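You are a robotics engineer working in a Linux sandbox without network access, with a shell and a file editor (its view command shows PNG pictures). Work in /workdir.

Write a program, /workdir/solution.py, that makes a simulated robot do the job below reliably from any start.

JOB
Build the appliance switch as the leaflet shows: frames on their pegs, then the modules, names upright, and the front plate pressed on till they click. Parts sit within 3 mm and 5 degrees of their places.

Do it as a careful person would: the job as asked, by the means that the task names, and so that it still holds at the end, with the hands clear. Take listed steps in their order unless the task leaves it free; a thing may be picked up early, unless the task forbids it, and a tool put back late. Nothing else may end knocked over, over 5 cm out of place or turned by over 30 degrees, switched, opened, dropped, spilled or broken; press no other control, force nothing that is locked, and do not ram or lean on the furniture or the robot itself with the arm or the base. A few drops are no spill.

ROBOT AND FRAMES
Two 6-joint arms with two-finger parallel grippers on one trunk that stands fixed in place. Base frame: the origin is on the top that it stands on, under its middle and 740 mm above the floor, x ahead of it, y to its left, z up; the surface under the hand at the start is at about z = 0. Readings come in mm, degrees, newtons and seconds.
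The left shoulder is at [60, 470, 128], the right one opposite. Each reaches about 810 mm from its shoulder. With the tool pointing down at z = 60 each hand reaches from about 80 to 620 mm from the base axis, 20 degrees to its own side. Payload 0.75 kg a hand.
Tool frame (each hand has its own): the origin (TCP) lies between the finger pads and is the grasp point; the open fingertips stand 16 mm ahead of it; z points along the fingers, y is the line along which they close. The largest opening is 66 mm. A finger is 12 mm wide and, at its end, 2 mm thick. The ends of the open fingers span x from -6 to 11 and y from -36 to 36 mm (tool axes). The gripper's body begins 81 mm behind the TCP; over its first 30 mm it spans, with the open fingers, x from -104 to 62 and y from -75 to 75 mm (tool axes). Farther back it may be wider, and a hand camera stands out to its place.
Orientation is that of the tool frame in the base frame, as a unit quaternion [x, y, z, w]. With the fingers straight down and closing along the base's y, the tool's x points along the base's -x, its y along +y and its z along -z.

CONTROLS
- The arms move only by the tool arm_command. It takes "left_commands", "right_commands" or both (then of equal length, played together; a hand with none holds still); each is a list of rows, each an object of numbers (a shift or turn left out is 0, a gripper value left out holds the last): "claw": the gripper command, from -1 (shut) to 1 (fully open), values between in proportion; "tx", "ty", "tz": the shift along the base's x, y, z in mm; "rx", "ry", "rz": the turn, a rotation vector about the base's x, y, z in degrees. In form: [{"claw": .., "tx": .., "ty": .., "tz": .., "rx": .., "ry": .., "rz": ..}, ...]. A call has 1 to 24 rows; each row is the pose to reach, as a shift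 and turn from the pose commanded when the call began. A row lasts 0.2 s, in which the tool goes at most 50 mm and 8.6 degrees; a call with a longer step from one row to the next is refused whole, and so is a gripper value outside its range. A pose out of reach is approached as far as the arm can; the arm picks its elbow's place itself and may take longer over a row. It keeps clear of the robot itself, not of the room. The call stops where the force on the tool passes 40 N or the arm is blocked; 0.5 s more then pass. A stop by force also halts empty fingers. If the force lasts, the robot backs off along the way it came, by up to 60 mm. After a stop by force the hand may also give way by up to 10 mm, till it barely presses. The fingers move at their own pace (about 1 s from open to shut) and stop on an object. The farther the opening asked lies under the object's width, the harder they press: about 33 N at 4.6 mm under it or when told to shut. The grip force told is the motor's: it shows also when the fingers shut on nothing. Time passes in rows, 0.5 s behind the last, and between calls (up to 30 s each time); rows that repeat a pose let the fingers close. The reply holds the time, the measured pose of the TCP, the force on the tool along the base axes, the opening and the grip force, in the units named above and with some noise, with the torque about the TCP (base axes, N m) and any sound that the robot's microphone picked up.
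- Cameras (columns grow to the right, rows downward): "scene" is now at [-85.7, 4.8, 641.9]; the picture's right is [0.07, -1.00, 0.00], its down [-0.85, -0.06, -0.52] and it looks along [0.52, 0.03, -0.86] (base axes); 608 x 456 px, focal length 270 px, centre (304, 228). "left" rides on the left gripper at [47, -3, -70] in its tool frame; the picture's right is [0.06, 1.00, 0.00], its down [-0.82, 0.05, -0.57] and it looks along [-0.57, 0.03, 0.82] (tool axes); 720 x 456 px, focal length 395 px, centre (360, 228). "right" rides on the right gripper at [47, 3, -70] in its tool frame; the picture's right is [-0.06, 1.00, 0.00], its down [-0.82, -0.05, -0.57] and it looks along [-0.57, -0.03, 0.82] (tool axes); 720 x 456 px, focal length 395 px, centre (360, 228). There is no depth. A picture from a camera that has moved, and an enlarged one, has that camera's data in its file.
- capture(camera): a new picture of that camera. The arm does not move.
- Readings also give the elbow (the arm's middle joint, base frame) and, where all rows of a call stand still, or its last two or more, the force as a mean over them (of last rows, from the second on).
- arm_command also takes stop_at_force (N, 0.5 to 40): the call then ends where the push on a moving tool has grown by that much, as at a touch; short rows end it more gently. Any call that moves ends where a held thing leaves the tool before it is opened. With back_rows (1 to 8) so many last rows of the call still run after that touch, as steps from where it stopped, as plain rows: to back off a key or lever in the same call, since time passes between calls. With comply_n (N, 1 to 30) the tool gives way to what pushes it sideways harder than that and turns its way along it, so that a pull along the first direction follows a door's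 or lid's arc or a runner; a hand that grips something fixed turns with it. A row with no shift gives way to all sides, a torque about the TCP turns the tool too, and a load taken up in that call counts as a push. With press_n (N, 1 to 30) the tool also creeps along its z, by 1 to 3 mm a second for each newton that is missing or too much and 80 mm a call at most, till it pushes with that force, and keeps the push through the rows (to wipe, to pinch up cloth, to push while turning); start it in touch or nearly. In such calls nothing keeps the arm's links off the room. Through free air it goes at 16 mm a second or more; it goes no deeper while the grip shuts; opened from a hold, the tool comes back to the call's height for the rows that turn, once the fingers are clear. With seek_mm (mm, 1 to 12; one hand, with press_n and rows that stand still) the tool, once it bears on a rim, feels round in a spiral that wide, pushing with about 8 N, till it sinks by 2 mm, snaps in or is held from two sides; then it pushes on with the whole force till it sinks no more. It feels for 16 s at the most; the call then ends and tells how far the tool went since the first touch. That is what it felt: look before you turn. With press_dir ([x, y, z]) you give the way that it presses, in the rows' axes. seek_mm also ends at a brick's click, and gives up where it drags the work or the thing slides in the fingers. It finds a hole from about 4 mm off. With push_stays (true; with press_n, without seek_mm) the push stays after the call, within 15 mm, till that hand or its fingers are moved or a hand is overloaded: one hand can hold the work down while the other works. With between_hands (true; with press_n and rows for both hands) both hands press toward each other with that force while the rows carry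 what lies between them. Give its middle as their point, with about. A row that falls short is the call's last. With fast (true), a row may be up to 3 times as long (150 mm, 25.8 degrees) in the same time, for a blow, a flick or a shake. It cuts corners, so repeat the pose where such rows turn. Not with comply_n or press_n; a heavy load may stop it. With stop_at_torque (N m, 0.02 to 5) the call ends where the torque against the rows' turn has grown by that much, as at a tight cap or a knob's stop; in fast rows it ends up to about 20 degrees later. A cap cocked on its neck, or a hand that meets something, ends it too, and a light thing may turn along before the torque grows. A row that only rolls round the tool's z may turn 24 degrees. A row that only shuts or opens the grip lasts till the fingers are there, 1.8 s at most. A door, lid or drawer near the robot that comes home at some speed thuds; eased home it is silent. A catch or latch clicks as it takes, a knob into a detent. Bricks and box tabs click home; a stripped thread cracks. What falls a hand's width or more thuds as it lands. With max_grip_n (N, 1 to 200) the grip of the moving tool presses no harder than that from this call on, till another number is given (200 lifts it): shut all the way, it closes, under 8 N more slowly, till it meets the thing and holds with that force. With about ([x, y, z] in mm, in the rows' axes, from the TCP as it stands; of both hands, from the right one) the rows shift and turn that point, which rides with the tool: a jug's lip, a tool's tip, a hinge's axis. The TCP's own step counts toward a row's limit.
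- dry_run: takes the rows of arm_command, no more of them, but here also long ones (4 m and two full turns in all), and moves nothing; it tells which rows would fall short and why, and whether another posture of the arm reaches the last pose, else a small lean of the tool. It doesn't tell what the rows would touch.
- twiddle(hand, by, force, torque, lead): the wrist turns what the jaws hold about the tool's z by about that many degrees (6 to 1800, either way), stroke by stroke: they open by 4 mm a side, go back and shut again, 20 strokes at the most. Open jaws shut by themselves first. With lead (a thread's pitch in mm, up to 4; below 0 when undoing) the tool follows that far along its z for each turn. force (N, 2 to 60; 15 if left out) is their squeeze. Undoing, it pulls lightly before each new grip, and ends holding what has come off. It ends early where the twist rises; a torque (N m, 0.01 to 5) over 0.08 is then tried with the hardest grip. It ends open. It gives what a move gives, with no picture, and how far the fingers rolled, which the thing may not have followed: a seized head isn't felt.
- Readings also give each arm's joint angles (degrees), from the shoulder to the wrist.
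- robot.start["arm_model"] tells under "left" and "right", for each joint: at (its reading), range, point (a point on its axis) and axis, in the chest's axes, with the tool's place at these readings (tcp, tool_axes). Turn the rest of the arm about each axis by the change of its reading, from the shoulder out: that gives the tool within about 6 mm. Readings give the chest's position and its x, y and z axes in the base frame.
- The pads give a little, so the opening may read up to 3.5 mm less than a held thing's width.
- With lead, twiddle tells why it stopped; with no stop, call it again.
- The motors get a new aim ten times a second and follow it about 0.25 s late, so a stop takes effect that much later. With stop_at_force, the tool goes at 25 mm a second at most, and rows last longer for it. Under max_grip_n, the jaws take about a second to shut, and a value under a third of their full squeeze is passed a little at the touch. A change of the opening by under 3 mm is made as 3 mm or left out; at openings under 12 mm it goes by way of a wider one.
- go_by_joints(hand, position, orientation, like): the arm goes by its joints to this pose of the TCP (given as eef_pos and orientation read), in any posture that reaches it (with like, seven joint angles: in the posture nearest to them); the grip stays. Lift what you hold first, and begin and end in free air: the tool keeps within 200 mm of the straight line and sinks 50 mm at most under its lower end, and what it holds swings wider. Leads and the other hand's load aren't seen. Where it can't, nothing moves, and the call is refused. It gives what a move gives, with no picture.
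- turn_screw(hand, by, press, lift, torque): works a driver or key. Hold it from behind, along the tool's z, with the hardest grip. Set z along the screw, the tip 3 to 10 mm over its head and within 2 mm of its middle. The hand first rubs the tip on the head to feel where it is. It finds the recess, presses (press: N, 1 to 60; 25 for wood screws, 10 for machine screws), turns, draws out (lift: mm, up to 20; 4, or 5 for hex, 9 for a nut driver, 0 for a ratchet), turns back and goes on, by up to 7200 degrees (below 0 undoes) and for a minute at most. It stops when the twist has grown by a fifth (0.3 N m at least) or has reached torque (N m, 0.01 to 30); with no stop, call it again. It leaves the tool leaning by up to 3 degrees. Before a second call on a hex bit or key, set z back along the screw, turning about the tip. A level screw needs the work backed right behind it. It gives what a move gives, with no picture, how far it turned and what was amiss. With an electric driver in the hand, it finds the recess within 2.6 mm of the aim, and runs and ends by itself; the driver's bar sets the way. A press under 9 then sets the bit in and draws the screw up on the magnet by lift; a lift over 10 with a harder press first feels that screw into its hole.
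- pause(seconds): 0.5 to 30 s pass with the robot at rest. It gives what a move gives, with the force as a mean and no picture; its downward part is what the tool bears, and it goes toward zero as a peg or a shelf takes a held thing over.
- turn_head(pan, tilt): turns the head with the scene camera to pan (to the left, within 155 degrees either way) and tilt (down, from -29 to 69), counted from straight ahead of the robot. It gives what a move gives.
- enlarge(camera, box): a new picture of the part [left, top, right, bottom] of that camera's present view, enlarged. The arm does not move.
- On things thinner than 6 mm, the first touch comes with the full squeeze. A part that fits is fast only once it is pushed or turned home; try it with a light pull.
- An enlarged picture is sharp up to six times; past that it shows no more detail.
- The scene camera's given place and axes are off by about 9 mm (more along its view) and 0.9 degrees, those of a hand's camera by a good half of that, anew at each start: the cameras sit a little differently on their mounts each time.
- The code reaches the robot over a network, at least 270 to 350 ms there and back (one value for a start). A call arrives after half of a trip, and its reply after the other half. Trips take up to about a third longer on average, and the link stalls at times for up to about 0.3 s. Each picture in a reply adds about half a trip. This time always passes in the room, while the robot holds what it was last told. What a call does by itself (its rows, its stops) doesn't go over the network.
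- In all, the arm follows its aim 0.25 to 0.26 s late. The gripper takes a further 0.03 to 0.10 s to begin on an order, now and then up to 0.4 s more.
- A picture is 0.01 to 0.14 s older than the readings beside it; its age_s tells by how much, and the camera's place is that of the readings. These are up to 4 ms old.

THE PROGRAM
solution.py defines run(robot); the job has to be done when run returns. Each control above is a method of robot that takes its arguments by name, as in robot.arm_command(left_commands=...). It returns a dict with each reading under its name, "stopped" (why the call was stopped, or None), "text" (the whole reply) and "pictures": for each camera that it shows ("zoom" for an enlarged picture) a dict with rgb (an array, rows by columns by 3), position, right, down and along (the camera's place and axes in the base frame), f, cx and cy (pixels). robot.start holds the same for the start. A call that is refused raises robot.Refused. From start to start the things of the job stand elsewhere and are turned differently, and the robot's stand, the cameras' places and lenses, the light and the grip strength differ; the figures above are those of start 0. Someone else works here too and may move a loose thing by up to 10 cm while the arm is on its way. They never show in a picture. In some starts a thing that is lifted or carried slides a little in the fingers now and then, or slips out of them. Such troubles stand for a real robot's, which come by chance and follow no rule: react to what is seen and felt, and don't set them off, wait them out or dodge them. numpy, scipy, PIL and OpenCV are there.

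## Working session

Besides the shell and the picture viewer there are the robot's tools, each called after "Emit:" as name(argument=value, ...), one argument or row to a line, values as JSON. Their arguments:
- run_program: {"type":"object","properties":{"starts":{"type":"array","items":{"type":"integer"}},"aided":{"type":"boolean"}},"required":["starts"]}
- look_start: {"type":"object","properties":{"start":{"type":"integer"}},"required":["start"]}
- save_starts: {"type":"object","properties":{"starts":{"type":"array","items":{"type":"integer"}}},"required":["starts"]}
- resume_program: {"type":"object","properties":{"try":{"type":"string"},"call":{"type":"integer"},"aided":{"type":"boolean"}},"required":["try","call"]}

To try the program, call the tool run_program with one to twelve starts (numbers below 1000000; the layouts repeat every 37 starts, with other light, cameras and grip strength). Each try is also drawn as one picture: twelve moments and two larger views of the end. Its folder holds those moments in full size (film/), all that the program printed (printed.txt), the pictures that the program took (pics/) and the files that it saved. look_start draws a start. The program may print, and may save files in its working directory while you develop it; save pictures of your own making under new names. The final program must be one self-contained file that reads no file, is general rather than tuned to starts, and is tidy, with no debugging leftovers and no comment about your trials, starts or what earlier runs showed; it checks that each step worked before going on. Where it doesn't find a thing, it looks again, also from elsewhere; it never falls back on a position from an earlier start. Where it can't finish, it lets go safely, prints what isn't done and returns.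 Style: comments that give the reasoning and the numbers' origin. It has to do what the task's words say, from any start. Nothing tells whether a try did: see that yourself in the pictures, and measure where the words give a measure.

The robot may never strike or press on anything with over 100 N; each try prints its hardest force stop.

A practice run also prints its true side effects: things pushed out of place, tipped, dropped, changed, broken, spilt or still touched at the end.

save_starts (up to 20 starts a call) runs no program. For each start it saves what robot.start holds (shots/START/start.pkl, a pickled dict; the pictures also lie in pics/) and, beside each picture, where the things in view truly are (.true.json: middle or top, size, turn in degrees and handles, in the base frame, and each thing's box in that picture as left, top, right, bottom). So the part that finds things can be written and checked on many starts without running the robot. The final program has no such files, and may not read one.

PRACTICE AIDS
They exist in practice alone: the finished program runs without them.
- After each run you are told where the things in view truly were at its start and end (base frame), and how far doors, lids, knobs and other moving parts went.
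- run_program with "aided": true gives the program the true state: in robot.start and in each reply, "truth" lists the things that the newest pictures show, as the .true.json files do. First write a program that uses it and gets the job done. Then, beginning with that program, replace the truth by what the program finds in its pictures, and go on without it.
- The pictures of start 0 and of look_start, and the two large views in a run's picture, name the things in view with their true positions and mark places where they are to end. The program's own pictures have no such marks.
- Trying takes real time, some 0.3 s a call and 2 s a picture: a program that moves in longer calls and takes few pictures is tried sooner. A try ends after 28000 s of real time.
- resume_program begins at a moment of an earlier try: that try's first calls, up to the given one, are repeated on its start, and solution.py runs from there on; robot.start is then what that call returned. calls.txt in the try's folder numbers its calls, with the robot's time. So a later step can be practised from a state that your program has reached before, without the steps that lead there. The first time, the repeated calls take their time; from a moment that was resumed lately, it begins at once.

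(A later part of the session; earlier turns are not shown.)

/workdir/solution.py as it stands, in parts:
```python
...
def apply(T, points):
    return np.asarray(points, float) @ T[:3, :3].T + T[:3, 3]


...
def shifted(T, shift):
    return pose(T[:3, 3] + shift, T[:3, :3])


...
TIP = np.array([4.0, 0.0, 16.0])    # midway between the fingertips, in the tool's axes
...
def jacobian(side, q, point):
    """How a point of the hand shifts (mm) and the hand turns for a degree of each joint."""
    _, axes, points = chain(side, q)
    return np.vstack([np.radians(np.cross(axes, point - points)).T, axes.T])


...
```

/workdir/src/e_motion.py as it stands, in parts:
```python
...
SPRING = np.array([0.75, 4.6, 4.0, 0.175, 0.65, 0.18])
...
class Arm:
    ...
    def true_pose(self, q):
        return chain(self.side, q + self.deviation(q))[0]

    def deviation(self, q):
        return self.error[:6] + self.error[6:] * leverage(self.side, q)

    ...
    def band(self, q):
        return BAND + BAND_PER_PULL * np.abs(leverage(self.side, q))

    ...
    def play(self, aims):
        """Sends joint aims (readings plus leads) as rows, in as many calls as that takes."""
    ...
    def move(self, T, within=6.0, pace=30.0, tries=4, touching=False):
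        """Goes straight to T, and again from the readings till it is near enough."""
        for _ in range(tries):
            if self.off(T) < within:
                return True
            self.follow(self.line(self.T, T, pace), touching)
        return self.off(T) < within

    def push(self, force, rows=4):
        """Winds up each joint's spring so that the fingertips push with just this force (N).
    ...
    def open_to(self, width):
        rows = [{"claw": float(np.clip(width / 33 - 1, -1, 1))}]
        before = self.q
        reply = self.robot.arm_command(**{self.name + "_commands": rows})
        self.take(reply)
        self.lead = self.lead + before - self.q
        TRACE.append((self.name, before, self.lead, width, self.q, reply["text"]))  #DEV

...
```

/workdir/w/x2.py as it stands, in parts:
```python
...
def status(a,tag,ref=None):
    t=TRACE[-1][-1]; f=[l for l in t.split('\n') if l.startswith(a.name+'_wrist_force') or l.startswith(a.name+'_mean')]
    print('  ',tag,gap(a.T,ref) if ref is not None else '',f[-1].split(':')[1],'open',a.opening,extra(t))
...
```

```bash
cd /workdir && cat src/c_vision.py
```

```text
# ---------------------------------------------------------------------------------------------
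# Seeing. A shape's edges are projected into a picture and its pose is changed until they lie on
# edges of the right colours. That gives the pose relative to the camera to a few tenths of a mm.
# ---------------------------------------------------------------------------------------------

def bench_colour(rgb):
    """The bench's colour in a picture that shows mostly bench: it is the greenest large area."""
    pixels = cv2.blur(rgb, (5, 5))[::4, ::4].reshape(-1, 3).astype(float)
    pixels = pixels[pixels.sum(1) > 150]
    green = np.log(pixels[:, 1] ** 2 / (pixels[:, 0] * pixels[:, 2] + 1) + 1e-3)
    return np.median(pixels[green > np.percentile(green, 90) - 0.1], axis=0)


def exposed(rgb, bench):
    """The bench's colour in this picture: the cast stays with the camera, the exposure doesn't."""
    pixels = cv2.blur(rgb, (5, 5))[::4, ::4].reshape(-1, 3) / bench
    gains = pixels.mean(1)
    gains = gains[(np.ptp(pixels, axis=1) < 0.08 * gains) & (gains > 0.6) & (gains < 1.6)]
    return bench * (np.percentile(gains, 60) if len(gains) > 300 else 1)


class Picture:
    """A picture with its colour cast taken out, and the camera's pose T in the base frame."""

    def __init__(self, data, T, bench, blockers=()):
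        self.T, self.f, self.blockers = T, data["f"], list(blockers)
        self.centre = np.array([data["cx"], data["cy"]]) - 0.5
        self.rgb = data["rgb"] * (BENCH / exposed(data["rgb"], bench)).astype(np.float32)
        self.size = np.array(self.rgb.shape[1::-1])
        self.sharp = cv2.GaussianBlur(opponent(self.rgb), (0, 0), 0.7)

    @property
    def eye(self):
        return self.T[:3, 3]

    def project(self, points):
        local = apply(inv(self.T), points)
        return local[..., :2] / np.maximum(local[..., 2:], 1) * self.f + self.centre

    def rays(self, pixels):
        pixels = np.atleast_2d(pixels)
        return np.c_[(pixels - self.centre) / self.f, np.ones(len(pixels))] @ self.T[:3, :3].T

    def on_plane(self, pixels, z):
        rays = self.rays(pixels)
        return self.eye + rays * (z - self.eye[2]) / np.minimum(rays[:, 2:], -1e-3)

    def inside(self, pixels, margin=3):
        return ((pixels >= margin) & (pixels < self.size - margin)).all(-1)

    def shows(self, points):
        """Which points lie in the picture and are not behind a finger or a held thing."""
        points = np.atleast_2d(points)
        hidden = cast(self.blockers, self.eye, points - self.eye)[0] < 1
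        return self.inside(self.project(points)) & ~hidden

    def scale(self, point):
        """Pixels to a millimetre at a point."""
        return self.f / max((point - self.eye) @ self.T[:3, 2], 20)


def sample(image, pixels):
    pixels = pixels.astype(np.float32)
    return cv2.remap(image, pixels[..., 0], pixels[..., 1], cv2.INTER_LINEAR,
                     borderMode=cv2.BORDER_REPLICATE)


class Outline:
    """Points on the visible edges of a shape at pose T, with the colour step expected at each."""

    def __init__(self, picture, shape, T, around, spacing):
        solids, eye = moved(shape, T), picture.eye
        ends = []
        for solid in solids:
            facing = (solid.normals @ eye > solid.offsets)[solid.edge_faces].sum(1)
            ends.append(solid.corners[solid.edges[facing == 1 if solid.smooth else facing > 0]])
        ends = np.concatenate(ends)
        flat = picture.project(ends)
        counts = np.clip(np.linalg.norm(flat[:, 1] - flat[:, 0], axis=1) / spacing, 1, 150)
        counts = counts.astype(int)
        share = np.concatenate([(np.arange(n) + 0.5) / n for n in counts])[:, None]
        start, along = np.repeat(ends[:, 0], counts, 0), np.repeat(ends[:, 1] - ends[:, 0], counts, 0)
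        points = start + along * share
        pixels = picture.project(points)
        tangent = unit(picture.project(points + 0.1 * unit(along)) - pixels)
        across = np.c_[-tangent[:, 1], tangent[:, 0]]

        # One ray on the edge tells whether it is hidden, one on each side what colours meet there.
        rays = picture.rays(np.vstack([pixels, pixels + 1.2 * across, pixels - 1.2 * across]))
        depth, paint, normal = cast(solids + list(around) + picture.blockers, eye, rays)
        colours = tone(paint, normal).reshape(3, -1, 3)
        step = colours[1] - colours[2]
        keep = depth[:len(points)] > (points - eye) @ picture.T[:3, 2] - 0.3
        keep &= picture.inside(pixels) & (np.linalg.norm(step, axis=1) > 35)
        if shape[0].paint != PAINTS.index("finger"):
            for side in BOTH:
                beside = picture.rays(pixels + side * 4 * across)
                keep &= cast(picture.blockers, eye, beside)[1] != PAINTS.index("finger")
        self.local = apply(inv(T), points[keep])
        self.pixels, self.across, self.step = pixels[keep], across[keep], step[keep]
        self.contrast = np.linalg.norm(self.step, axis=1)
        self.weight = np.minimum(self.contrast / 120, 1)

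    def __len__(self):
        return len(self.local)

    def likeness(self, steps, full):
        """0 to 1 for colour steps (points by tries by 3); 1 from a share `full` of the expected."""
        along = np.maximum(np.einsum("ptc,pc->pt", steps, unit(self.step)), 0)
        cosine = along / (np.linalg.norm(steps, axis=2) + 1e-6)
        return cosine ** 3 * np.minimum(along / (full * self.contrast[:, None]), 1)

    def best_shifts(self, picture, image, T, radius, width):
        """The level shifts of up to `radius` mm that fit best, each with its score."""
        span = np.arange(0, radius + 1e-3, 0.75 * width / picture.scale(T[:3, 3]))
        span = np.r_[-span[:0:-1], span]
        shifts = np.stack(np.meshgrid(span, span, [0]), -1).reshape(-1, 3)
        at = picture.project(apply(T, self.local)[:, None] + shifts)
        half = self.across[:, None] * width
        like = self.likeness(sample(image, at + half) - sample(image, at - half), 0.7)
        scores = self.weight @ like / self.weight.sum()
        scores *= 1 - 0.08 * (shifts ** 2).sum(1) / (radius + 1) ** 2
        peaks = scores == cv2.dilate(scores.reshape(len(span), -1), np.ones((5, 5))).ravel()
        return [(scores[i], shifts[i]) for i in np.argsort(-scores * peaks)[:2] if peaks[i]]

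    def nearest_edges(self, picture, reach):
        """For each point: how far off the picture's edge lies (pixels), and how like it is."""
        offsets = np.arange(-reach - 1.5, reach + 1.6, 0.5)
        line = self.pixels[:, None] + self.across[:, None] * offsets[:, None]
        aside = self.across[:, None, ::-1] * (1, -1)
        profile = sum(sample(picture.sharp, line + k * aside) for k in (-1, 0, 1)) / 3
        steps, offsets = profile[:, 4:] - profile[:, :-4], offsets[2:-2]
        rise = np.einsum("ptc,pc->pt", steps, unit(self.step))
        like = self.likeness(steps, 0.16)[:, 1:-1]
        like *= (rise[:, 1:-1] >= rise[:, 2:]) & (rise[:, 1:-1] >= rise[:, :-2])
        merit = like * np.sqrt(np.abs(rise[:, 1:-1])) * np.exp(-(offsets[1:-1] / reach) ** 2 * .6)
        i, j = np.arange(len(like)), merit.argmax(1)
        a, b, c = rise[i, j], rise[i, j + 1], rise[i, j + 2]
        peak = np.clip((a - c) / np.minimum(a - 2 * b + c, -1e-6), -1, 1)
        return offsets[j + 1] + peak / 4, like[i, j]


class Match:
    """A fitted pose T, the share of the outline that was found, and the pose's covariance."""

    def __init__(self, T, score=0.0, points=0, spread=None):
        self.T, self.score, self.points, self.spread = T, score, points, spread


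def refine(picture, shape, guess, sigma, around=(), start=None, reaches=(10, 7, 5, 3.5, 2.5, 2)):
    """Robust least squares on the edges; sigma (mm, degrees) tells how sure the guess is."""
    prior = np.diag(1 / np.square(np.asarray(sigma, float)))
    T = guess if start is None else start
    for reach in reaches:
        outline = Outline(picture, shape, T, around, 5)
        if len(outline) < 12:
            return Match(T)
        offsets, like = outline.nearest_edges(picture, reach)
        points = apply(T, outline.local)
        slopes = np.array([((picture.project(apply(nudge(T, 0.01 * e), outline.local))
                             - outline.pixels) * outline.across).sum(1) for e in np.eye(6)]).T * 100
        # Neighbouring points err alike, so some 60 of them are all that counts.
        trust = outline.weight * like * min(1, 60 / len(points)) / (reach / 5) ** 2
        step = np.zeros(6)
        for softness in (reach, reach / 2, reach / 3, reach / 4, reach / 4):
            weights = trust / (1 + ((offsets - slopes @ step) / softness) ** 2) ** 2
            information = slopes.T @ (slopes * weights[:, None]) + prior
            step = np.linalg.solve(information,
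                                   slopes.T @ (weights * offsets) + prior @ gap(guess, T))
        T = nudge(T, step)
    found = like * np.exp(-((offsets - slopes @ step) / 1.5) ** 2)
    score = outline.weight @ found / outline.weight.sum()
    return Match(T, score, len(outline), np.linalg.inv(information))


def search(picture, shape, guesses, radius, sigma, around=(), tries=3):
    """The best match near any of the guesses, each of which may be `radius` mm off."""
    scale = picture.scale(guesses[0][:3, 3])
    width = np.clip(radius * scale / 9, 2, 6)
    image = cv2.GaussianBlur(picture.sharp, (0, 0), width / 2)
    rough = []
    for guess in guesses:
        outline = Outline(picture, shape, guess, around, max(5, 3 * scale))
        if len(outline) >= 12:
            rough += [(score, guess, shifted(guess, shift))
                      for score, shift in outline.best_shifts(picture, image, guess, radius, width)]
    rough.sort(key=lambda entry: -entry[0])
    matches = [refine(picture, shape, guess, sigma, around, start)
               for _, guess, start in rough[:tries]]
    return max(matches, key=lambda match: match.score, default=Match(guesses[0]))


def find_mount(side, data, opening):
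    """The camera's true pose in the tool's axes, from three outline edges of each open finger.

    The pose that the robot tells is off by some 5 mm, more than any fit here allows.
    """
    points, ways = [], []
    for s in BOTH:
        front, rear, outer, flank, back = np.array(
            [(8.87, 0, 16), (-0.93, 0, 16), (8.87, 2.07, 16), (16.31, 16.94, -20),
             (-13.77, 3.44, -20)]) * (1, s, 1) + Y * s * opening / 2
        for a, b, sense, share in ((front, rear, s, np.linspace(0.2, 0.85, 8)),
                                   (outer, flank, -s, np.linspace(0.06, 1, 24)),
                                   (rear, back, s, np.linspace(0.06, 1, 24))):
            points.append(a + (b - a) * share[:, None])
            ways.append(np.tile(sense * unit(b - a), (len(share), 1)))
    points, ways = np.vstack(points), np.vstack(ways)
    picture = Picture(data, nominal_mount(side), BENCH)
    light = data["rgb"].sum(2).astype(np.float32)
    tips = np.arange(len(points)) % 56 < 8

    def outline(error):
        picture.T = nudge(nominal_mount(side), error)
        pixels = picture.project(points)
        tangent = unit(picture.project(points + 0.1 * ways) - pixels)
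        return pixels, np.c_[-tangent[:, 1], tangent[:, 0]]

    # First each finger by itself, as the shift that puts dark inside its edges and light outside.
    pixels, across = outline(np.zeros(6))
    shifts = np.mgrid[-51:52:3, -51:52:3].reshape(2, -1).T
    dark, bright = (sample(light, (pixels + 6 * s * across)[:, None] + shifts) + 30 for s in BOTH)
    steps = np.clip(np.log(bright / dark), -0.8, 0.8) * (1 + 2 * tips)[:, None]
    seen = pixels + np.repeat(shifts[steps.reshape(2, 56, -1).sum(1).argmax(1)], 56, 0)
    sigma = np.array([4, 4, 5, 0.35, 0.35, 0.35])
    error = least_squares(lambda e: np.r_[(outline(e)[0] - seen)[tips].ravel() / 3, e / sigma],
                          np.zeros(6)).x
    for reach in (20, 14, 8, 5, 3, 3):
        pixels, across = outline(error)
        offsets = np.arange(-reach, reach + 0.1, 0.5)
        profile = sample(light, pixels[:, None] + across[:, None] * offsets[:, None])
        rise = profile[:, 2:] - profile[:, :-2]
        ratio = rise / (profile[:, :-2] + 60)
        near = np.abs(np.arange(rise.shape[1]) - ratio.argmax(1)[:, None]) <= 2
        weights = near * np.maximum(rise, 0) ** 2 + 1e-6
        seen = pixels + across * (weights @ offsets[1:-1] / weights.sum(1))[:, None]
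        good = (ratio.max(1) > 0.08) & picture.inside(pixels)

        def misfit(e):
            off = ((outline(e)[0] - seen) * across).sum(1)[good] * 4 / reach
            return np.r_[np.sign(off) * np.sqrt(np.log1p(off ** 2)), e / sigma]
        error = least_squares(misfit, error, max_nfev=8).x
    return nudge(nominal_mount(side), error), np.mean(np.abs(misfit(error)[:-6]) < 1) * good.mean()
```

```bash
cd /workdir && cat src/d_arm.py src/e_motion.py
```

```text
# ---------------------------------------------------------------------------------------------
# The arms' geometry, from robot.start["arm_model"]: shoulder, 306 mm upper arm, 300 mm forearm and
# a wrist whose three axes meet 199.7 mm behind the TCP. The left arm mirrors the right.
# ---------------------------------------------------------------------------------------------

LINKS = np.array([[0, 0, 0], [59.5, 0, 300], [0, 0, 200], [0, 0, 100], [0, 0, 104.7], [0, 0, 95]])
HAND_LENGTH = 199.7
DOWN = np.diag([-1.0, 1.0, -1.0])
TIP = np.array([4.0, 0.0, 16.0])    # midway between the fingertips, in the tool's axes


def shoulder(side):
    return np.array([60.0, -470.0 * side, 128.0])


def chain(side, q):
    """The tool's pose, and each joint's axis and a point on it; side is 1 for the right arm."""
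    p, R, axes, points = shoulder(side), np.eye(3), [], []
    for value, axis, link in zip(q, (Z * side, Y, Y, Z * side, Y, Z * side), LINKS):
        axes.append(R @ axis)
        points.append(p)
        R = R @ rot(axis * value)
        p = p + R @ link
    return pose(p, R), np.array(axes), np.array(points)


def joints_for(side, T, nearest=False):
    """The elbow-up joint angles for a tool pose; out of reach, None or else the nearest."""
    wrist = T[:3, 3] - HAND_LENGTH * T[:3, 2] - shoulder(side)
    upper, crook = norm(LINKS[1]), heading(LINKS[1, ::-2])
    cosine = (wrist @ wrist - upper ** 2 - 300 ** 2) / (600 * upper)
    if abs(cosine) > 1 and not nearest:
        return None
    cosine = np.clip(cosine, -1, 1)
    bend = np.arccos(cosine)
    lift = (heading((wrist[2], norm(wrist[:2]))) - crook
            - heading((upper + 300 * cosine, 300 * np.sin(bend))))
    waist, elbow = heading(wrist), np.degrees(bend) + crook
    M = (rot(Z * waist) @ rot(Y * (lift + elbow))).T @ T[:3, :3]
    return np.array([side * waist, lift, elbow, side * heading(M[:2, 2]), angle(M[:, 2], Z),
                     side * heading((-M[2, 0], M[2, 1]))])


def jacobian(side, q, point):
    """How a point of the hand shifts (mm) and the hand turns for a degree of each joint."""
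    _, axes, points = chain(side, q)
    return np.vstack([np.radians(np.cross(axes, point - points)).T, axes.T])


def leverage(side, q):
    """Gravity's pull on each joint, as metres of lever times the share of the mass beyond it."""
    T, axes, points = chain(side, q)
    masses = ((T[:3, 3] - 110 * T[:3, 2], 1.0, 6), (points[3], 0.8, 3), (points[2], 0.7, 2))
    pull = np.zeros(6)
    for place, mass, joints in masses:
        pull[:joints] += mass * (np.cross(place - points, -Z) * axes).sum(1)[:joints] / 1000
    return pull


def attitude(yaw, lean=0.0):
    """Fingers down, turned by yaw; a positive lean swings the camera's view toward straight down."""
    return rot(Z * yaw) @ DOWN @ rot(Y * lean)


def nominal_mount(side):
    """The camera's pose in the tool's axes as the robot tells it."""
    return pose((47.3, 3.0 * side, -69.9), rot(Z * 3.44 * side) @ rot(Y * -35.08) @ rot(Z * 90))


# The hand as balls (x, y, z, radius), measured from side views: the rail, the camera on its stalk,
# the housing opposite and the wrist. The radii hold a margin of about 6 mm.
HAND = np.array([(x, y, -87, 23) for x in (-20, 18) for y in (-62, -31, 0, 31, 62)]
                + [(54, 0, -85, 19), (35, 0, -88, 15), (-50, 0, -125, 24)]
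                + [(x, y, z, 27) for x, z in ((-97, -115), (-78, -123)) for y in (-10, 10)]
                + [(0, 0, z, 44) for z in (-125, -160, -200)], float)


def hand_balls(opening, load=()):
    back = np.array([0, 4, 9, 15, 23, 33, 45, 60, 76.0])
    front, rear = 8.87 + 0.21 * back + 0.15 * np.maximum(back - 45, 0), -0.93 - 0.36 * back
    near, far = opening / 2 + 0.1 * back, opening / 2 + 2.07 + np.minimum(0.41 * back, 25)
    balls = [np.c_[x, s * y, 16 - back, back / 20] for s in BOTH for y in (near, far)
             for x in (front, (front + rear) / 2, rear)]
    for solid in load:
        ends = solid.corners[solid.edges]
        points = np.vstack([solid.corners, ends.mean(1)])
        balls.append(np.c_[points, np.zeros(len(points))])
    return np.vstack([HAND] + balls)


def clearance(balls, solids):
    """The least gap between balls and the bench or any of the solids, 60 mm at the most."""
    gaps = [60.0, (balls[:, 2] - balls[:, 3]).min()]
    low, high = balls[:, :3].min(0) - 100, balls[:, :3].max(0) + 100
    for solid in solids:
        if norm(solid.centre - np.clip(solid.centre, low, high)) < solid.radius:
            outside = (solid.normals @ balls[:, :3].T - solid.offsets[:, None]).max(0)
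            gaps.append((outside - balls[:, 3]).min())
    return min(gaps)


# ---------------------------------------------------------------------------------------------
# Moving. Two things stand between a command and the fingertips. Each joint rests anywhere within a
# band of friction round its aim, so every row leads each joint by that band in the way it turns.
# And each joint truly stands some degrees off its reading, which pictures of the box reveal.
# ---------------------------------------------------------------------------------------------

# Measured by stepping each joint to and fro: its spring (N m a degree) and half its band (degrees).
SPRING = np.array([0.75, 4.6, 4.0, 0.175, 0.65, 0.18])
BAND = np.array([0.21, 0.2, 0.38, 0.08, 0.06, 0.22])
BAND_PER_PULL = np.array([0, 0.48, 0, 0, 0, 0])
SAG_PER_PULL = np.array([0, 1.3, 1.2, 0, 0, 0])
SCATTER = 0.13      # degrees by which any move misses its aim, anew each time
# The joints' ranges less a margin; the elbow is kept bent and the wrist off its straight line.
LOWEST = np.array([-100, -98, 24, -110, 14, -170])
HIGHEST = np.array([120, 66, 170, 110, 122, 170])


class Trouble(Exception):
    """A step did not work; the job looks round and goes on from what it sees."""


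class Arm:
    def __init__(self, robot, name):
        self.robot, self.name, self.side = robot, name, 1 if name == "right" else -1
        self.lead = np.zeros(6)             # how far each joint's aim is ahead of it, sag aside
        self.doubt = np.full(6, 0.1)        # the variance of that
        self.error = np.zeros(12)           # joint offsets, then how far each gives to gravity
        self.load = []                      # the held thing's solids, in the tool's axes
        self.clicks = 0
        self.take(robot.start)
        self.first = robot.start["pictures"][name]
        self.told_mount = inv(self.told) @ self.camera_told(self.first)
        self.bench = bench_colour(self.first["rgb"])
        self.mount = find_mount(self.side, self.first, self.opening)[0]

    @staticmethod
    def camera_told(data):
        axes = Rotation.from_matrix(np.c_[data["right"], data["down"], data["along"]])
        return pose(data["position"], axes.as_matrix())

    def take(self, reply):
        self.told = pose(reply[self.name + "_eef_pos"],
                         Rotation.from_quat(reply[self.name + "_orientation"]).as_matrix())
        self.q = joints_for(self.side, self.told, True)
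        self.opening = reply[self.name + "_opening"]
        self.clicks += reply["text"].count("click")

    def true_pose(self, q):
        return chain(self.side, q + self.deviation(q))[0]

    def deviation(self, q):
        return self.error[:6] + self.error[6:] * leverage(self.side, q)

    @property
    def T(self):
        """Where the tool truly is."""
        return self.true_pose(self.q)

    def reading_for(self, T):
        q = joints_for(self.side, T, True)
        return q - self.deviation(q - self.error[:6])

    def strain(self, T):
        """Infinite for a pose out of reach; else it grows as elbow and wrist straighten."""
        q = joints_for(self.side, T)
        if q is None or (q - self.error[:6] < LOWEST).any() or (q - self.error[:6] > HIGHEST).any():
            return np.inf
        return (max(55 - q[2], 0) / 10) ** 2 + (max(35 - q[4], 0) / 10) ** 2 + (q[3] / 50) ** 2

    def balls(self, T, hand):
        """The hand's balls at a pose, and some for the forearm."""
        elbow, wrist = chain(self.side, joints_for(self.side, T, True))[2][[2, 4]]
        forearm = [np.r_[wrist + s * (elbow - wrist), 45] for s in (0.2, 0.4, 0.7, 1)]
        return np.vstack([np.c_[apply(T, hand[:, :3]), hand[:, 3]], forearm])

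    def sag(self, q):
        return SAG_PER_PULL * leverage(self.side, q)

    def band(self, q):
        return BAND + BAND_PER_PULL * np.abs(leverage(self.side, q))

    def line(self, A, B, pace):
        """Poses on a straight line; the hand turns as the joints would, so within their ranges."""
        a, b = joints_for(self.side, A, True), joints_for(self.side, B, True)
        turn = np.abs(b - a)[[0, 3, 4, 5]].sum() / 2 + angle(A[:3, 2], B[:3, 2]) / 2
        turn = max(turn, abs(b[5] - a[5]) + abs(b[0] - a[0]))
        rows = int(np.ceil(max(norm((B - A)[:3, 3]) / pace, turn / 7, 0.01)))
        # The first and last rows are half as long, so that a held thing isn't jerked.
        shares = np.r_[np.arange(0.5, rows) / rows, 1] if rows > 1 else [1]
        return [pose((A + s * (B - A))[:3, 3], chain(self.side, a + s * (b - a))[0][:3, :3])
                for s in shares]

    def play(self, aims):
        """Sends joint aims (readings plus leads) as rows, in as many calls as that takes."""
        origin = chain(self.side, self.q + self.lead - self.sag(self.q))[0]
        poses, last = [], origin
        for aim in aims:
            target = chain(self.side, aim - self.sag(aim))[0]
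            step = gap(target, last)
            parts = int(max(norm(step[:3]) / 48, norm(step[3:]) / 8.3)) + 1
            poses += [nudge(last, step * (i + 1) / parts) for i in range(parts)]
            last = target
        for i in range(0, len(poses), 24):
            rows = [dict(zip(("tx", "ty", "tz", "rx", "ry", "rz"), map(float, gap(T, origin))))
                    for T in poses[i:i + 24]]
            origin = poses[i:i + 24][-1]
            reply = self.robot.arm_command(**{self.name + "_commands": rows})
            before = self.q
            self.take(reply)
            TRACE.append((self.name, before, self.lead, np.array(aims), self.q, reply["text"]))  #DEV
            if reply["stopped"]:
                self.lead, self.doubt = self.sag(self.q), np.full(6, 0.3)
                raise Trouble("the %s arm stopped: %s" % (self.name, reply["stopped"]))
        self.lead = aims[-1] - self.q

    def follow(self, poses, touching=False):
        before, rest, lead, aims = self.q, self.q, np.zeros(6), []
        for T in poses:
            q = self.reading_for(T)
            band, moving = self.band(q), np.abs(q - rest) > 0.04
            lead, rest = np.where(moving, np.sign(q - rest) * band, lead), np.where(moving, q, rest)
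            aims.append(rest + lead)
        self.play(aims + aims[-1:] * 2)     # two rows more let the arm settle before it is read
        if not touching:
            # A joint that slid in free air stands at its band's edge. That corrects the estimate,
            # fully after a long move and only in part after a short one, which scatters as much.
            travel = np.abs(self.q - before)
            slid = (travel > 0.2) & (lead != 0)
            self.doubt += (0.02 * travel.max()) ** 2 + 0.03 ** 2
            gain = self.doubt / (self.doubt + SCATTER ** 2)
            self.lead += gain * (np.where(slid, lead, np.clip(self.lead, -band, band)) - self.lead)
            self.doubt *= 1 - gain * slid

    def off(self, T):
        """How far the hand is from T: mm at the fingertips, with a degree counted as 1 mm."""
        here = self.T
        return max(norm(apply(T, TIP) - apply(here, TIP)), norm(gap(T, here)[3:]))

    def move(self, T, within=6.0, pace=30.0, tries=4, touching=False):
        """Goes straight to T, and again from the readings till it is near enough."""
        for _ in range(tries):
            if self.off(T) < within:
                return True
            self.follow(self.line(self.T, T, pace), touching)
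        return self.off(T) < within

    def push(self, force, rows=4):
        """Winds up each joint's spring so that the fingertips push with just this force (N).

        A command straight beyond the touch would push sideways about as hard as forward.
        """
        torque = np.degrees(jacobian(self.side, self.q, apply(self.told, TIP))[:3].T @ force) / 1000
        lead = torque / SPRING + np.clip(torque / SPRING, -self.band(self.q), self.band(self.q))
        shares = np.minimum(np.arange(1, rows + 3) / rows, 1)
        self.play([self.q + self.lead + s * (lead - self.lead) for s in shares])

    def open_to(self, width):
        rows = [{"claw": float(np.clip(width / 33 - 1, -1, 1))}]
        before = self.q
        reply = self.robot.arm_command(**{self.name + "_commands": rows})
        self.take(reply)
        self.lead = self.lead + before - self.q
        TRACE.append((self.name, before, self.lead, width, self.q, reply["text"]))  #DEV

    def look(self):
        data = self.robot.capture(camera=self.name)["pictures"][self.name]
        self.told = self.camera_told(data) @ inv(self.told_mount)
        self.q = joints_for(self.side, self.told, True)
        SHOTS.append(dict(name=self.name, data=data, q=self.q, opening=self.opening, T=self.T @ self.mount, mount=self.mount, bench=self.bench, call=len(TRACE), fits=[]))  #DEV
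        return self.picture(data, self.q)

    def picture(self, data, q):
        T = self.true_pose(q)
        return Picture(data, T @ self.mount, self.bench, moved(fingers(self.opening), T))

    def view(self, target, distance, R, up=10.0):
        """The tool's pose from which the camera sees a point `up` degrees above its axis."""
        ray = np.array([0, -np.sin(np.radians(up)), np.cos(np.radians(up))])
        return pose(target - R @ apply(self.mount, distance * ray), R)


def calibrate(arms, sightings, box):
    """Fits the joints' errors so that all sightings (arm, readings, match, camera) show one box."""
    sigma = np.r_[1.5, 1, 1, 3, 3, 3, 0, 0.7, 0.7, 3, 3, 0]
    noise = np.diag([0.8, 0.8, 0.5, 0.25, 0.25, 0.2]) ** 2

    def misfit(x):
        for arm, error in zip(arms, x[3:].reshape(-1, 12)):
            arm.error = error * sigma
        T = pose((x[0], x[1], BOX_TOP), rot(Z * x[2]))
        off = [np.linalg.solve(np.linalg.cholesky(match.spread + noise),
                               gap(arm.true_pose(q) @ arm.mount @ inv(camera) @ match.T, T))
               for arm, q, match, camera in sightings]
        return np.r_[np.arcsinh(np.ravel(off) / 2) * 2, x[3:]]
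    x = least_squares(misfit, np.r_[box[:2, 3], heading(box[:3, 0]), np.zeros(24)]).x
    worst = np.abs(misfit(x)[:-24]).max()
    return pose((x[0], x[1], BOX_TOP), rot(Z * x[2])), worst
```

```bash
cd /workdir && cat w/x2.py w/mk.sh w/dev.py w/ld.py w/t7.py
```

```text
def say(*a): print(*a)
def fit(p,shape,m,tag):
    SHOTS[-1]['fits'].append((tag,shape,m.T,m.score)); return m
def grasp(z,flip,lean):
    R=attitude(flip,lean); return pose(np.array([0,0,z+5*abs(np.sin(np.radians(lean)))])-R@TIP,R)
def extra(reply_text):
    return [l for l in reply_text.split('\n') if not l.startswith(('left_','right_','chest','head','t:','left joints','right joints'))]
def status(a,tag,ref=None):
    t=TRACE[-1][-1]; f=[l for l in t.split('\n') if l.startswith(a.name+'_wrist_force') or l.startswith(a.name+'_mean')]
    print('  ',tag,gap(a.T,ref) if ref is not None else '',f[-1].split(':')[1],'open',a.opening,extra(t))
def pick(a,kind,T0,G,wide):
    a.open_to(wide)
    pre=T0@G@pose((0,0,-45))
    a.move(shifted(a.T,Z*max(0,130-a.T[2,3]))); a.move(shifted(pre,Z*70)); a.move(pre,3)
    p=a.look(); m=fit(p,SHAPES[kind],search(p,SHAPES[kind],[T0],15,(8,8,2,1,1,5)),kind); print(kind,'seen',m.score,gap(m.T,T0),np.sqrt(np.diag(m.spread)))
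    T=m.T@G
    a.move(T@pose((0,0,-14)),1.5,15); a.move(T,0.8,5,5); status(a,'at grasp',T)
    a.open_to(0); status(a,'shut',T)
    a.move(shifted(T,Z*12),3,6); a.move(shifted(T,Z*110),8)
    p=a.look(); m=fit(p,SHAPES[kind],search(p,SHAPES[kind],[a.T@inv(G)],4,(3,3,3,4,4,4)),'held'); print('held',m.score,gap(m.T,a.T@inv(G)),np.sqrt(np.diag(m.spread)),a.opening)
    return inv(a.T)@m.T
def place(a,kind,H,box,built,local,heights,depth):
    goal=box@local
    a.move(shifted(goal@inv(H),Z*(depth+45)),8)
    for h in heights:
        a.move(shifted(goal@inv(H),Z*(depth+h)),1.0,8,5)
        p=a.look(); T=a.T
        m=fit(p,SHAPES[kind],refine(p,SHAPES[kind],T@H,(2,2,2,3,3,3),moved(built,box)),'held'); print(' held',m.score,gap(m.T,T@H)); H=inv(T)@m.T
        p.blockers+=moved(SHAPES[kind],m.T)
        m=fit(p,built,search(p,built,[box],6,(3,3,2,.7,.7,.7)),'box'); print(' box',m.score,m.points,gap(m.T,box),np.sqrt(np.diag(m.spread))); box=m.T; goal=box@local
    T=goal@inv(H)
    n=len(TRACE); a.move(shifted(T,Z*(depth+heights[-1])),0.6,3,8); status(a,'aligned in %d'%(len(TRACE)-n),T)
    h=depth+heights[-1]
    for i in range(12):
        a.follow(a.line(a.T,shifted(T,Z*(h-4)),2),True); status(a,'down',T)
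        h2=gap(a.T,T)[2]
        if h2>h-1: break
        h=h2
    return T,box,H
def check(a,kind,box,built,local):
    p=a.look(); 
    m=fit(p,built,search(p,built,[box],6,(3,3,2,.7,.7,.7),moved(SHAPES[kind],box@local)),'box'); box=m.T
    m2=fit(p,SHAPES[kind],search(p,SHAPES[kind],[box@local],5,(3,3,3,3,3,3),moved(built,box)),'placed'); print(' check',m.score,m2.score,gap(inv(box)@m2.T,local),np.sqrt(np.diag(m2.spread)))
    return inv(box)@m2.T
def run(robot):
    try: go(robot)
    finally: dump()
def go(robot):
    L,R=Arm(robot,'left'),Arm(robot,'right'); things=robot.start['truth']
    box=pose((285,-52,BOX_TOP),rot(Z*-90)); sight=[]
    def park(a): a.move(shifted(a.T,Z*max(0,150-a.T[2,3]))); a.move(pose((230,-430*a.side,230),attitude(0)))
    for a,o in((R,L),(L,R)):
        park(o)
        for d,yaw,lean in((230,10,-5),(200,70,-15),(220,130,-12)):
            a.move(a.view(box[:3,3],d,attitude(yaw*a.side,lean))); p=a.look()
            m=fit(p,BOX,search(p,BOX,[nudge(box,np.r_[0,0,0,0,0,k]) for k in(-5,0,5)],35,(20,20,15,5,5,5)),'box'); print(m.score); sight.append((a,a.q,m,p.T))
    box,worst=calibrate((L,R),sight,box); print(box[:3,3],heading(box[:3,0]),worst,L.error,R.error)
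    built=list(BOX)
    for t,y in zip([t for t in things if 'frame' in t['name']],(-30,30)):
        T0=pose((*t['centre'][:2],t['foot_top_z'][0]),rot(Z*t['yaw'])); G=grasp(1.8,0,-12); local=pose((0,y,0))
        H=pick(L,'frame',T0,G,66)
        T,b,H=place(L,'frame',H,box,built,local,(20,3),7.8)
        L.push(-6*Z); status(L,'6N',T); L.push(0*Z); status(L,'0N',T)
        L.open_to(56); status(L,'open',T); L.move(shifted(L.T,Z*12),4,4,1); status(L,'up',T);L.move(shifted(T,Z*60),8); L.open_to(66)
        built+=moved(FRAME,check(L,'frame',b,built,local))
    park(L)
    mods=[t for t in things if 'module' in t['name']]; fx=iter(range(4))
    for t in sorted(mods,key=lambda t:(SWITCHES+('fuse',)).index(t['name'].split()[0])):
        kind=t['name'].split()[0]
        local=pose(((next(fx) if kind=='fuse' else SWITCHES.index(kind))*25-37.5,-30 if kind=='fuse' else 30,8))
        T0=pose((*t['centre'][:2],22),rot(Z*t['yaw']))
        G={'red':grasp(4.5,180,-15),'black':grasp(4.5,0,15),'blue':grasp(4.5,0,30),'green':grasp(4.5,180,-30)}.get(kind,grasp(4.5,180,0))
        print(kind,R.strain(T0@G),R.strain(box@local@G),joints_for(1,T0@G),joints_for(1,box@local@G))
        H=pick(R,kind,T0,G,52)
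        T,b,H=place(R,kind,H,box,built,local,(22,3),22); c=R.clicks
        for F in(6,10,14,18,23,28):
            R.push(-F*Z); status(R,'%dN'%F,T)
            if R.clicks>c: break
        R.push(0*Z); status(R,'0N',T)
        R.open_to(44); status(R,'open',T); R.move(shifted(R.T,Z*15),4,4,1); R.move(T@pose((0,0,-45)),8)
        check(R,kind,b,built,local); built+=moved(SHAPES[kind],local)
    park(R)
    t=[t for t in things if 'plate' in t['name']][0]
    T0=pose((*t['centre'][:2],0),rot(Z*(t['yaw']-180))); G=grasp(9.5,0,-12); local=pose()
    H=pick(L,'plate',T0,G,50)
    T,b,H=place(L,'plate',H,box,built,local,(20,3),13)
    L.push(0*Z); L.open_to(31); status(L,'open',T); L.move(shifted(L.T,Z*15),4,4,1); L.move(shifted(T,Z*80),8); L.open_to(66)
    check(L,'plate',b,built,local)
    L.open_to(0); T=b@grasp(15,0,-12); L.move(shifted(T,Z*20),1.5,10); h=20
    for i in range(8):
        L.follow(L.line(L.T,shifted(T,Z*(h-4)),2),True); status(L,'down',T); h2=gap(L.T,T)[2]
        if h2>h-1: break
        h=h2
    c=L.clicks
    for F in(6,10,14,18,23,28,33):
        L.push(-F*Z); status(L,'%dN'%F,T)
        if L.clicks>c: break
    L.push(0*Z); status(L,'0N',T); L.move(shifted(T,Z*80),8); L.open_to(66); check(L,'plate',b,built,local); park(L)
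#!/bin/bash
# usage: mk.sh experiment.py  -> solution.py = src + dev helpers + experiment
cd /workdir; cat src/[a-y]_*.py w/dev.py "$@" > solution.py


import pickle
np.set_printoptions(precision=2,suppress=True,linewidth=200)
TRACE=[];SHOTS=[]
def dump(**k):
    shots=[dict(s,data=dict(s['data'],rgb=cv2.imencode('.jpg',s['data']['rgb'],[1,97,cv2.IMWRITE_JPEG_SAMPLING_FACTOR,cv2.IMWRITE_JPEG_SAMPLING_FACTOR_444])[1])) for s in SHOTS]
    for s in shots: s['fits']=[(t,[vars(x) for x in sh],T,sc) for t,sh,T,sc in s.get('fits',[])]
    pickle.dump(dict(trace=TRACE,shots=shots,**k),open('log.pkl','wb'))
import glob,pickle,sys,time,json
for f in sorted(glob.glob('/workdir/src/[a-y]_*.py')): exec(compile(open(f).read(),f,'exec'))
np.set_printoptions(precision=2,suppress=True,linewidth=200)
SIDE=dict(left=-1,right=1)
def overlay(pic,items,k=1,text=''):
    im=cv2.resize(np.clip(pic.rgb[...,::-1],0,255).astype('u1'),None,fx=k,fy=k,interpolation=cv2.INTER_CUBIC)
    for it in items:
        o=Outline(pic,it[0],it[1],it[2] if len(it)>2 else (),3)
        for u in o.pixels: cv2.circle(im,tuple(np.round(((u+.5)*k-.5)*8).astype(int)),6,(255,0,255),-1,cv2.LINE_AA,3)
    cv2.putText(im,text,(4,im.shape[0]-8),0,0.6,(0,255,255),2)
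    return im
def sheet(ims,nc,fn,w=None):
    ims=list(ims)
    while len(ims)%nc: ims.append(ims[0]*0)
    im=np.vstack([np.hstack(ims[i:i+nc]) for i in range(0,len(ims),nc)])
    if w: im=cv2.resize(im,(w,im.shape[0]*w//im.shape[1]),interpolation=cv2.INTER_AREA)
    cv2.imwrite(fn,im)
def readpose(r,h): return pose(r[h+'_eef_pos'],Rotation.from_quat(r[h+'_orientation']).as_matrix())
TRACE=[];SHOTS=[]
def load(run):
    L=pickle.load(open(glob.glob(f'/workdir/runs/{run}*/log.pkl')[0],'rb'))
    for s in L['shots']: s['data']['rgb']=cv2.imdecode(s['data']['rgb'],1)
    return L
exec(open('/workdir/w/ld.py').read())
np.set_printoptions(sign=' ',floatmode='fixed')
L=load(sys.argv[1]); Tr=L['trace']
def jr(t,h): 
    l=[x for x in t.split('\n') if x.startswith(h+'_joint')][0]; return np.delete(json.loads(l.split(':')[1]),2)
for i in eval(sys.argv[2]):
    h,b,lead,aims,q,t=Tr[i]
    if np.ndim(aims)==0: print(i,'claw',q-b); continue
    print(i,h[0],len(aims),'dcmd',aims[-1]-b-lead,'dread',q-b,'aim-read',aims[-1]-q)
```

```bash
cd /workdir && python - <<'E'
import re
s=open('src/e_motion.py').read()
s=s.replace("SPRING = np.array([0.75, 4.6, 4.0, 0.175, 0.65, 0.18])","SPRING = np.array([0.76, 4.5, 4.0, 0.5, 0.5, 0.18])")
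old=s[s.index("    def push(self"):s.index("    def open_to")]
new='''    def push(self, force, rest, rows=4):
        """Winds up each joint's spring from the readings `rest` so that the fingertips push with
        just this force (N). A command straight beyond the touch would push sideways as hard."""
        slopes = jacobian(self.side, rest + self.deviation(rest), apply(self.true_pose(rest), TIP))
        lead = np.degrees(slopes[:3].T @ force) / 1000 / SPRING
        lead += np.clip(lead, -self.band(rest), self.band(rest)) / 2
        start = self.q + self.lead
        self.play([start + s * (rest + lead - start)
                   for s in np.minimum(np.arange(1, rows + 3) / rows, 1)])

'''
s=s.replace(old,new)
open('src/e_motion.py','w').write(s)
s=open('w/x2.py').read()
s=s.replace("z+5*abs","z+7*abs")
s=s.replace("L.push(-6*Z); status(L,'6N',T); L.push(0*Z); status(L,'0N',T)","q0=L.q; L.push(-6*Z,q0); status(L,'6N',T); L.push(-12*Z,q0); status(L,'12N',T); L.push(0*Z,q0); status(L,'0N',T)")
s=s.replace("(22,3),22); c=R.clicks","(22,3),22); c=R.clicks; q0=R.q")
s=s.replace("R.push(-F*Z)","R.push(-F*Z,q0)").replace("R.push(0*Z)","R.push(0*Z,q0)")
s=s.replace("L.push(0*Z); L.open_to(31)","L.push(0*Z,L.q); L.open_to(31)")
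s=s.replace("    c=L.clicks\n","    c=L.clicks; q0=L.q\n").replace("L.push(-F*Z)","L.push(-F*Z,q0)").replace("L.push(0*Z); status(L,'0N',T); L.move(shifted(T,Z*80)","L.push(0*Z,q0); status(L,'0N',T); L.move(shifted(T,Z*80)")
open('w/x2.py','w').write(s)
E
grep -n "push" w/x2.py; w/mk.sh w/x2.py; python -c "import ast;ast.parse(open('solution.py').read())"
```

```text
63:        q0=L.q; L.push(-6*Z,q0); status(L,'6N',T); L.push(-12*Z,q0); status(L,'12N',T); L.push(0*Z,q0); status(L,'0N',T)
77:            R.push(-F*Z,q0); status(R,'%dN'%F,T)
79:        R.push(0*Z,q0); status(R,'0N',T)
87:    L.push(0*Z,L.q); L.open_to(31); status(L,'open',T); L.move(shifted(L.T,Z*15),4,4,1); L.move(shifted(T,Z*80),8); L.open_to(66)
96:        L.push(-F*Z,q0); status(L,'%dN'%F,T)
98:    L.push(0*Z,q0); status(L,'0N',T); L.move(shifted(T,Z*80),8); L.open_to(66); check(L,'plate',b,built,local); park(L)
```

Emit:
run_program(
  starts=[0],
  aided=true,
)

```text
start 0: the program crashed; ended at 586 s after 315 calls; force stops 1, the hardest at 41 N; side effects: gs fuse1 is still touched; picture: runs/011_start0/film.png
truly, at the start (base frame, mm): grid frame middle [153.0, 73.0, 4.0], turned -92.0 degrees; grid frame middle [376.0, 179.0, 12.0], turned -93.0 degrees; red switch module middle [445.0, -231.0, 20.0], turned -48.0 degrees; fuse module middle [153.0, -220.0, 18.0], turned -103.0 degrees; black switch module middle [352.0, -193.0, 20.0], turned -92.0 degrees; fuse module middle [311.0, -260.0, 18.0], turned -48.0 degrees; blue switch module middle [454.0, -378.0, 20.0], turned -98.0 degrees; fuse module middle [297.0, -326.0, 18.0], turned -82.0 degrees; green switch module middle [453.0, -288.0, 20.0], turned -80.0 degrees; fuse module middle [261.0, -399.0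, 18.0], turned -78.0 degrees; brass front plate middle [281.0, 399.0, 8.0], turned 30.0 degrees; grid switch leaflet middle [587.0, 53.0, 133.0], turned -79.0 degrees
truly, at the end (base frame, mm): grid frame middle [260.0, -60.0, 50.0], turned -90.0 degrees; grid frame middle [320.0, -61.0, 50.0], turned -90.0 degrees; red switch module middle [319.0, -23.0, 60.0], turned -90.0 degrees; fuse module middle [260.0, -28.0, 63.0], turned -90.0 degrees; black switch module middle [319.0, -48.0, 66.0], turned -90.0 degrees; fuse module middle [262.0, -47.0, 96.0], turned -90.0 degrees; blue switch module middle [319.0, -73.0, 60.0], turned -90.0 degrees; fuse module middle [297.0, -326.0, 18.0], turned -82.0 degrees; green switch module middle [319.0, -100.0, 65.0], turned -90.0 degrees; fuse module middle [261.0, -399.0, 18.0], turned -78.0 degrees; brass front plate middle [281.0, 399.0, 8.0], turned 30.0 degrees; grid switch leaflet middle [587.0, 53.0, 133.0], turned -79.0 degrees; valve actuator middle [265.0, 825.0, 26.0], turned -90.0 degrees
   14N [-0.57 -0.68 22.53  0.54  0.02 -0.13]  [1.87, 4.44, 16.3] open 32.8 []
   18N [-0.49 -1.48 22.01  0.38  0.02 -0.13]  [-1.05, -3.76, 16.15] open 32.8 []
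   23N [-0.51 -1.79 21.88  0.29 -0.05 -0.13]  [0.48, 1.29, 23.21] open 32.8 []
   28N [-0.54 -2.89 21.46  0.13 -0.05 -0.14]  [2.48, 4.27, 30.27] open 32.8 []
   0N [-0.62 -2.01 21.35  0.2  -0.13 -0.14]  [-0.21, -1.06, -1.24] open 32.8 []
   open [-1.27 -2.65 22.68 -0.1   0.21 -0.1 ]  [-1.87, -4.81, -2.3] open 43.8 []
 check 0.3498129478697457 0.30652666058154715 [ -1.14  -2.51   2.29  -0.71 -11.52   0.29] [0.1  0.14 0.47 0.56 1.04 0.36]
fuse 0.0 0.0 [ 40.62   5.21 121.46   0.    53.33 -91.38] [ 64.36  27.23  81.19   0.    71.58 -25.53]
fuse seen 0.8794013048702948 [ 4.86  2.35  0.84  0.12  0.06 -0.53] [0.05 0.06 0.22 0.22 0.23 0.15]
   at grasp [ 0.5  -0.05  0.25  0.2  -0.08 -0.06]  [0.45, 1.09, 3.16] open 51.8 []
   shut [ 0.05  0.09 -0.2   0.3   0.11 -0.06]  [1.42, 2.11, 4.29] open 32.8 []
held 0.757953089055972 [ 0.2  -0.26 -0.49 -0.38 -0.13 -0.16] [0.06 0.05 0.15 0.2  0.21 0.15] 32.8
 held 0.6455181126534301 [ 0.05 -0.01 -0.17 -0.21 -0.25 -0.13]
 box 0.35907971692763585 1029 [ 0.57 -0.01 -0.35 -0.1  -0.21  0.04] [0.09 0.1  0.14 0.13 0.12 0.12]
Traceback (most recent call last):
  File "solution.py", line 831, in run
    try: go(robot)
         ~~^^^^^^^
  File "solution.py", line 860, in go
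    T,b,H=place(R,kind,H,box,built,local,(22,3),22); c=R.clicks; q0=R.q
          ~~~~~^^^^^^^^^^^^^^^^^^^^^^^^^^^^^^^^^^^^
  File "solution.py", line 811, in place
    a.move(shifted(goal@inv(H),Z*(depth+h)),1.0,8,5)
    ~~~~~~^^^^^^^^^^^^^^^^^^^^^^^^^^^^^^^^^^^^^^^^^^
  File "solution.py", line 723, in move
    self.follow(self.line(self.T, T, pace), touching)
    ~~~~~~~~~~~^^^^^^^^^^^^^^^^^^^^^^^^^^^^^^^^^^^^^^
  File "solution.py", line 702, in follow
    self.play(aims + aims[-1:] * 2)     # two rows more let the arm settle before it is read
    ~~~~~~~~~^^^^^^^^^^^^^^^^^^^^^^
  File "solution.py", line 692, in play
    raise Trouble("the %s arm stopped: %s" % (self.name, reply["stopped"]))
<run_path>.Trouble: the right arm stopped: stopped in row 5 (right hand): the force on the tool passed its limit at 41 N (the readings are from after the stop); the commanded pose is now the measured one
```

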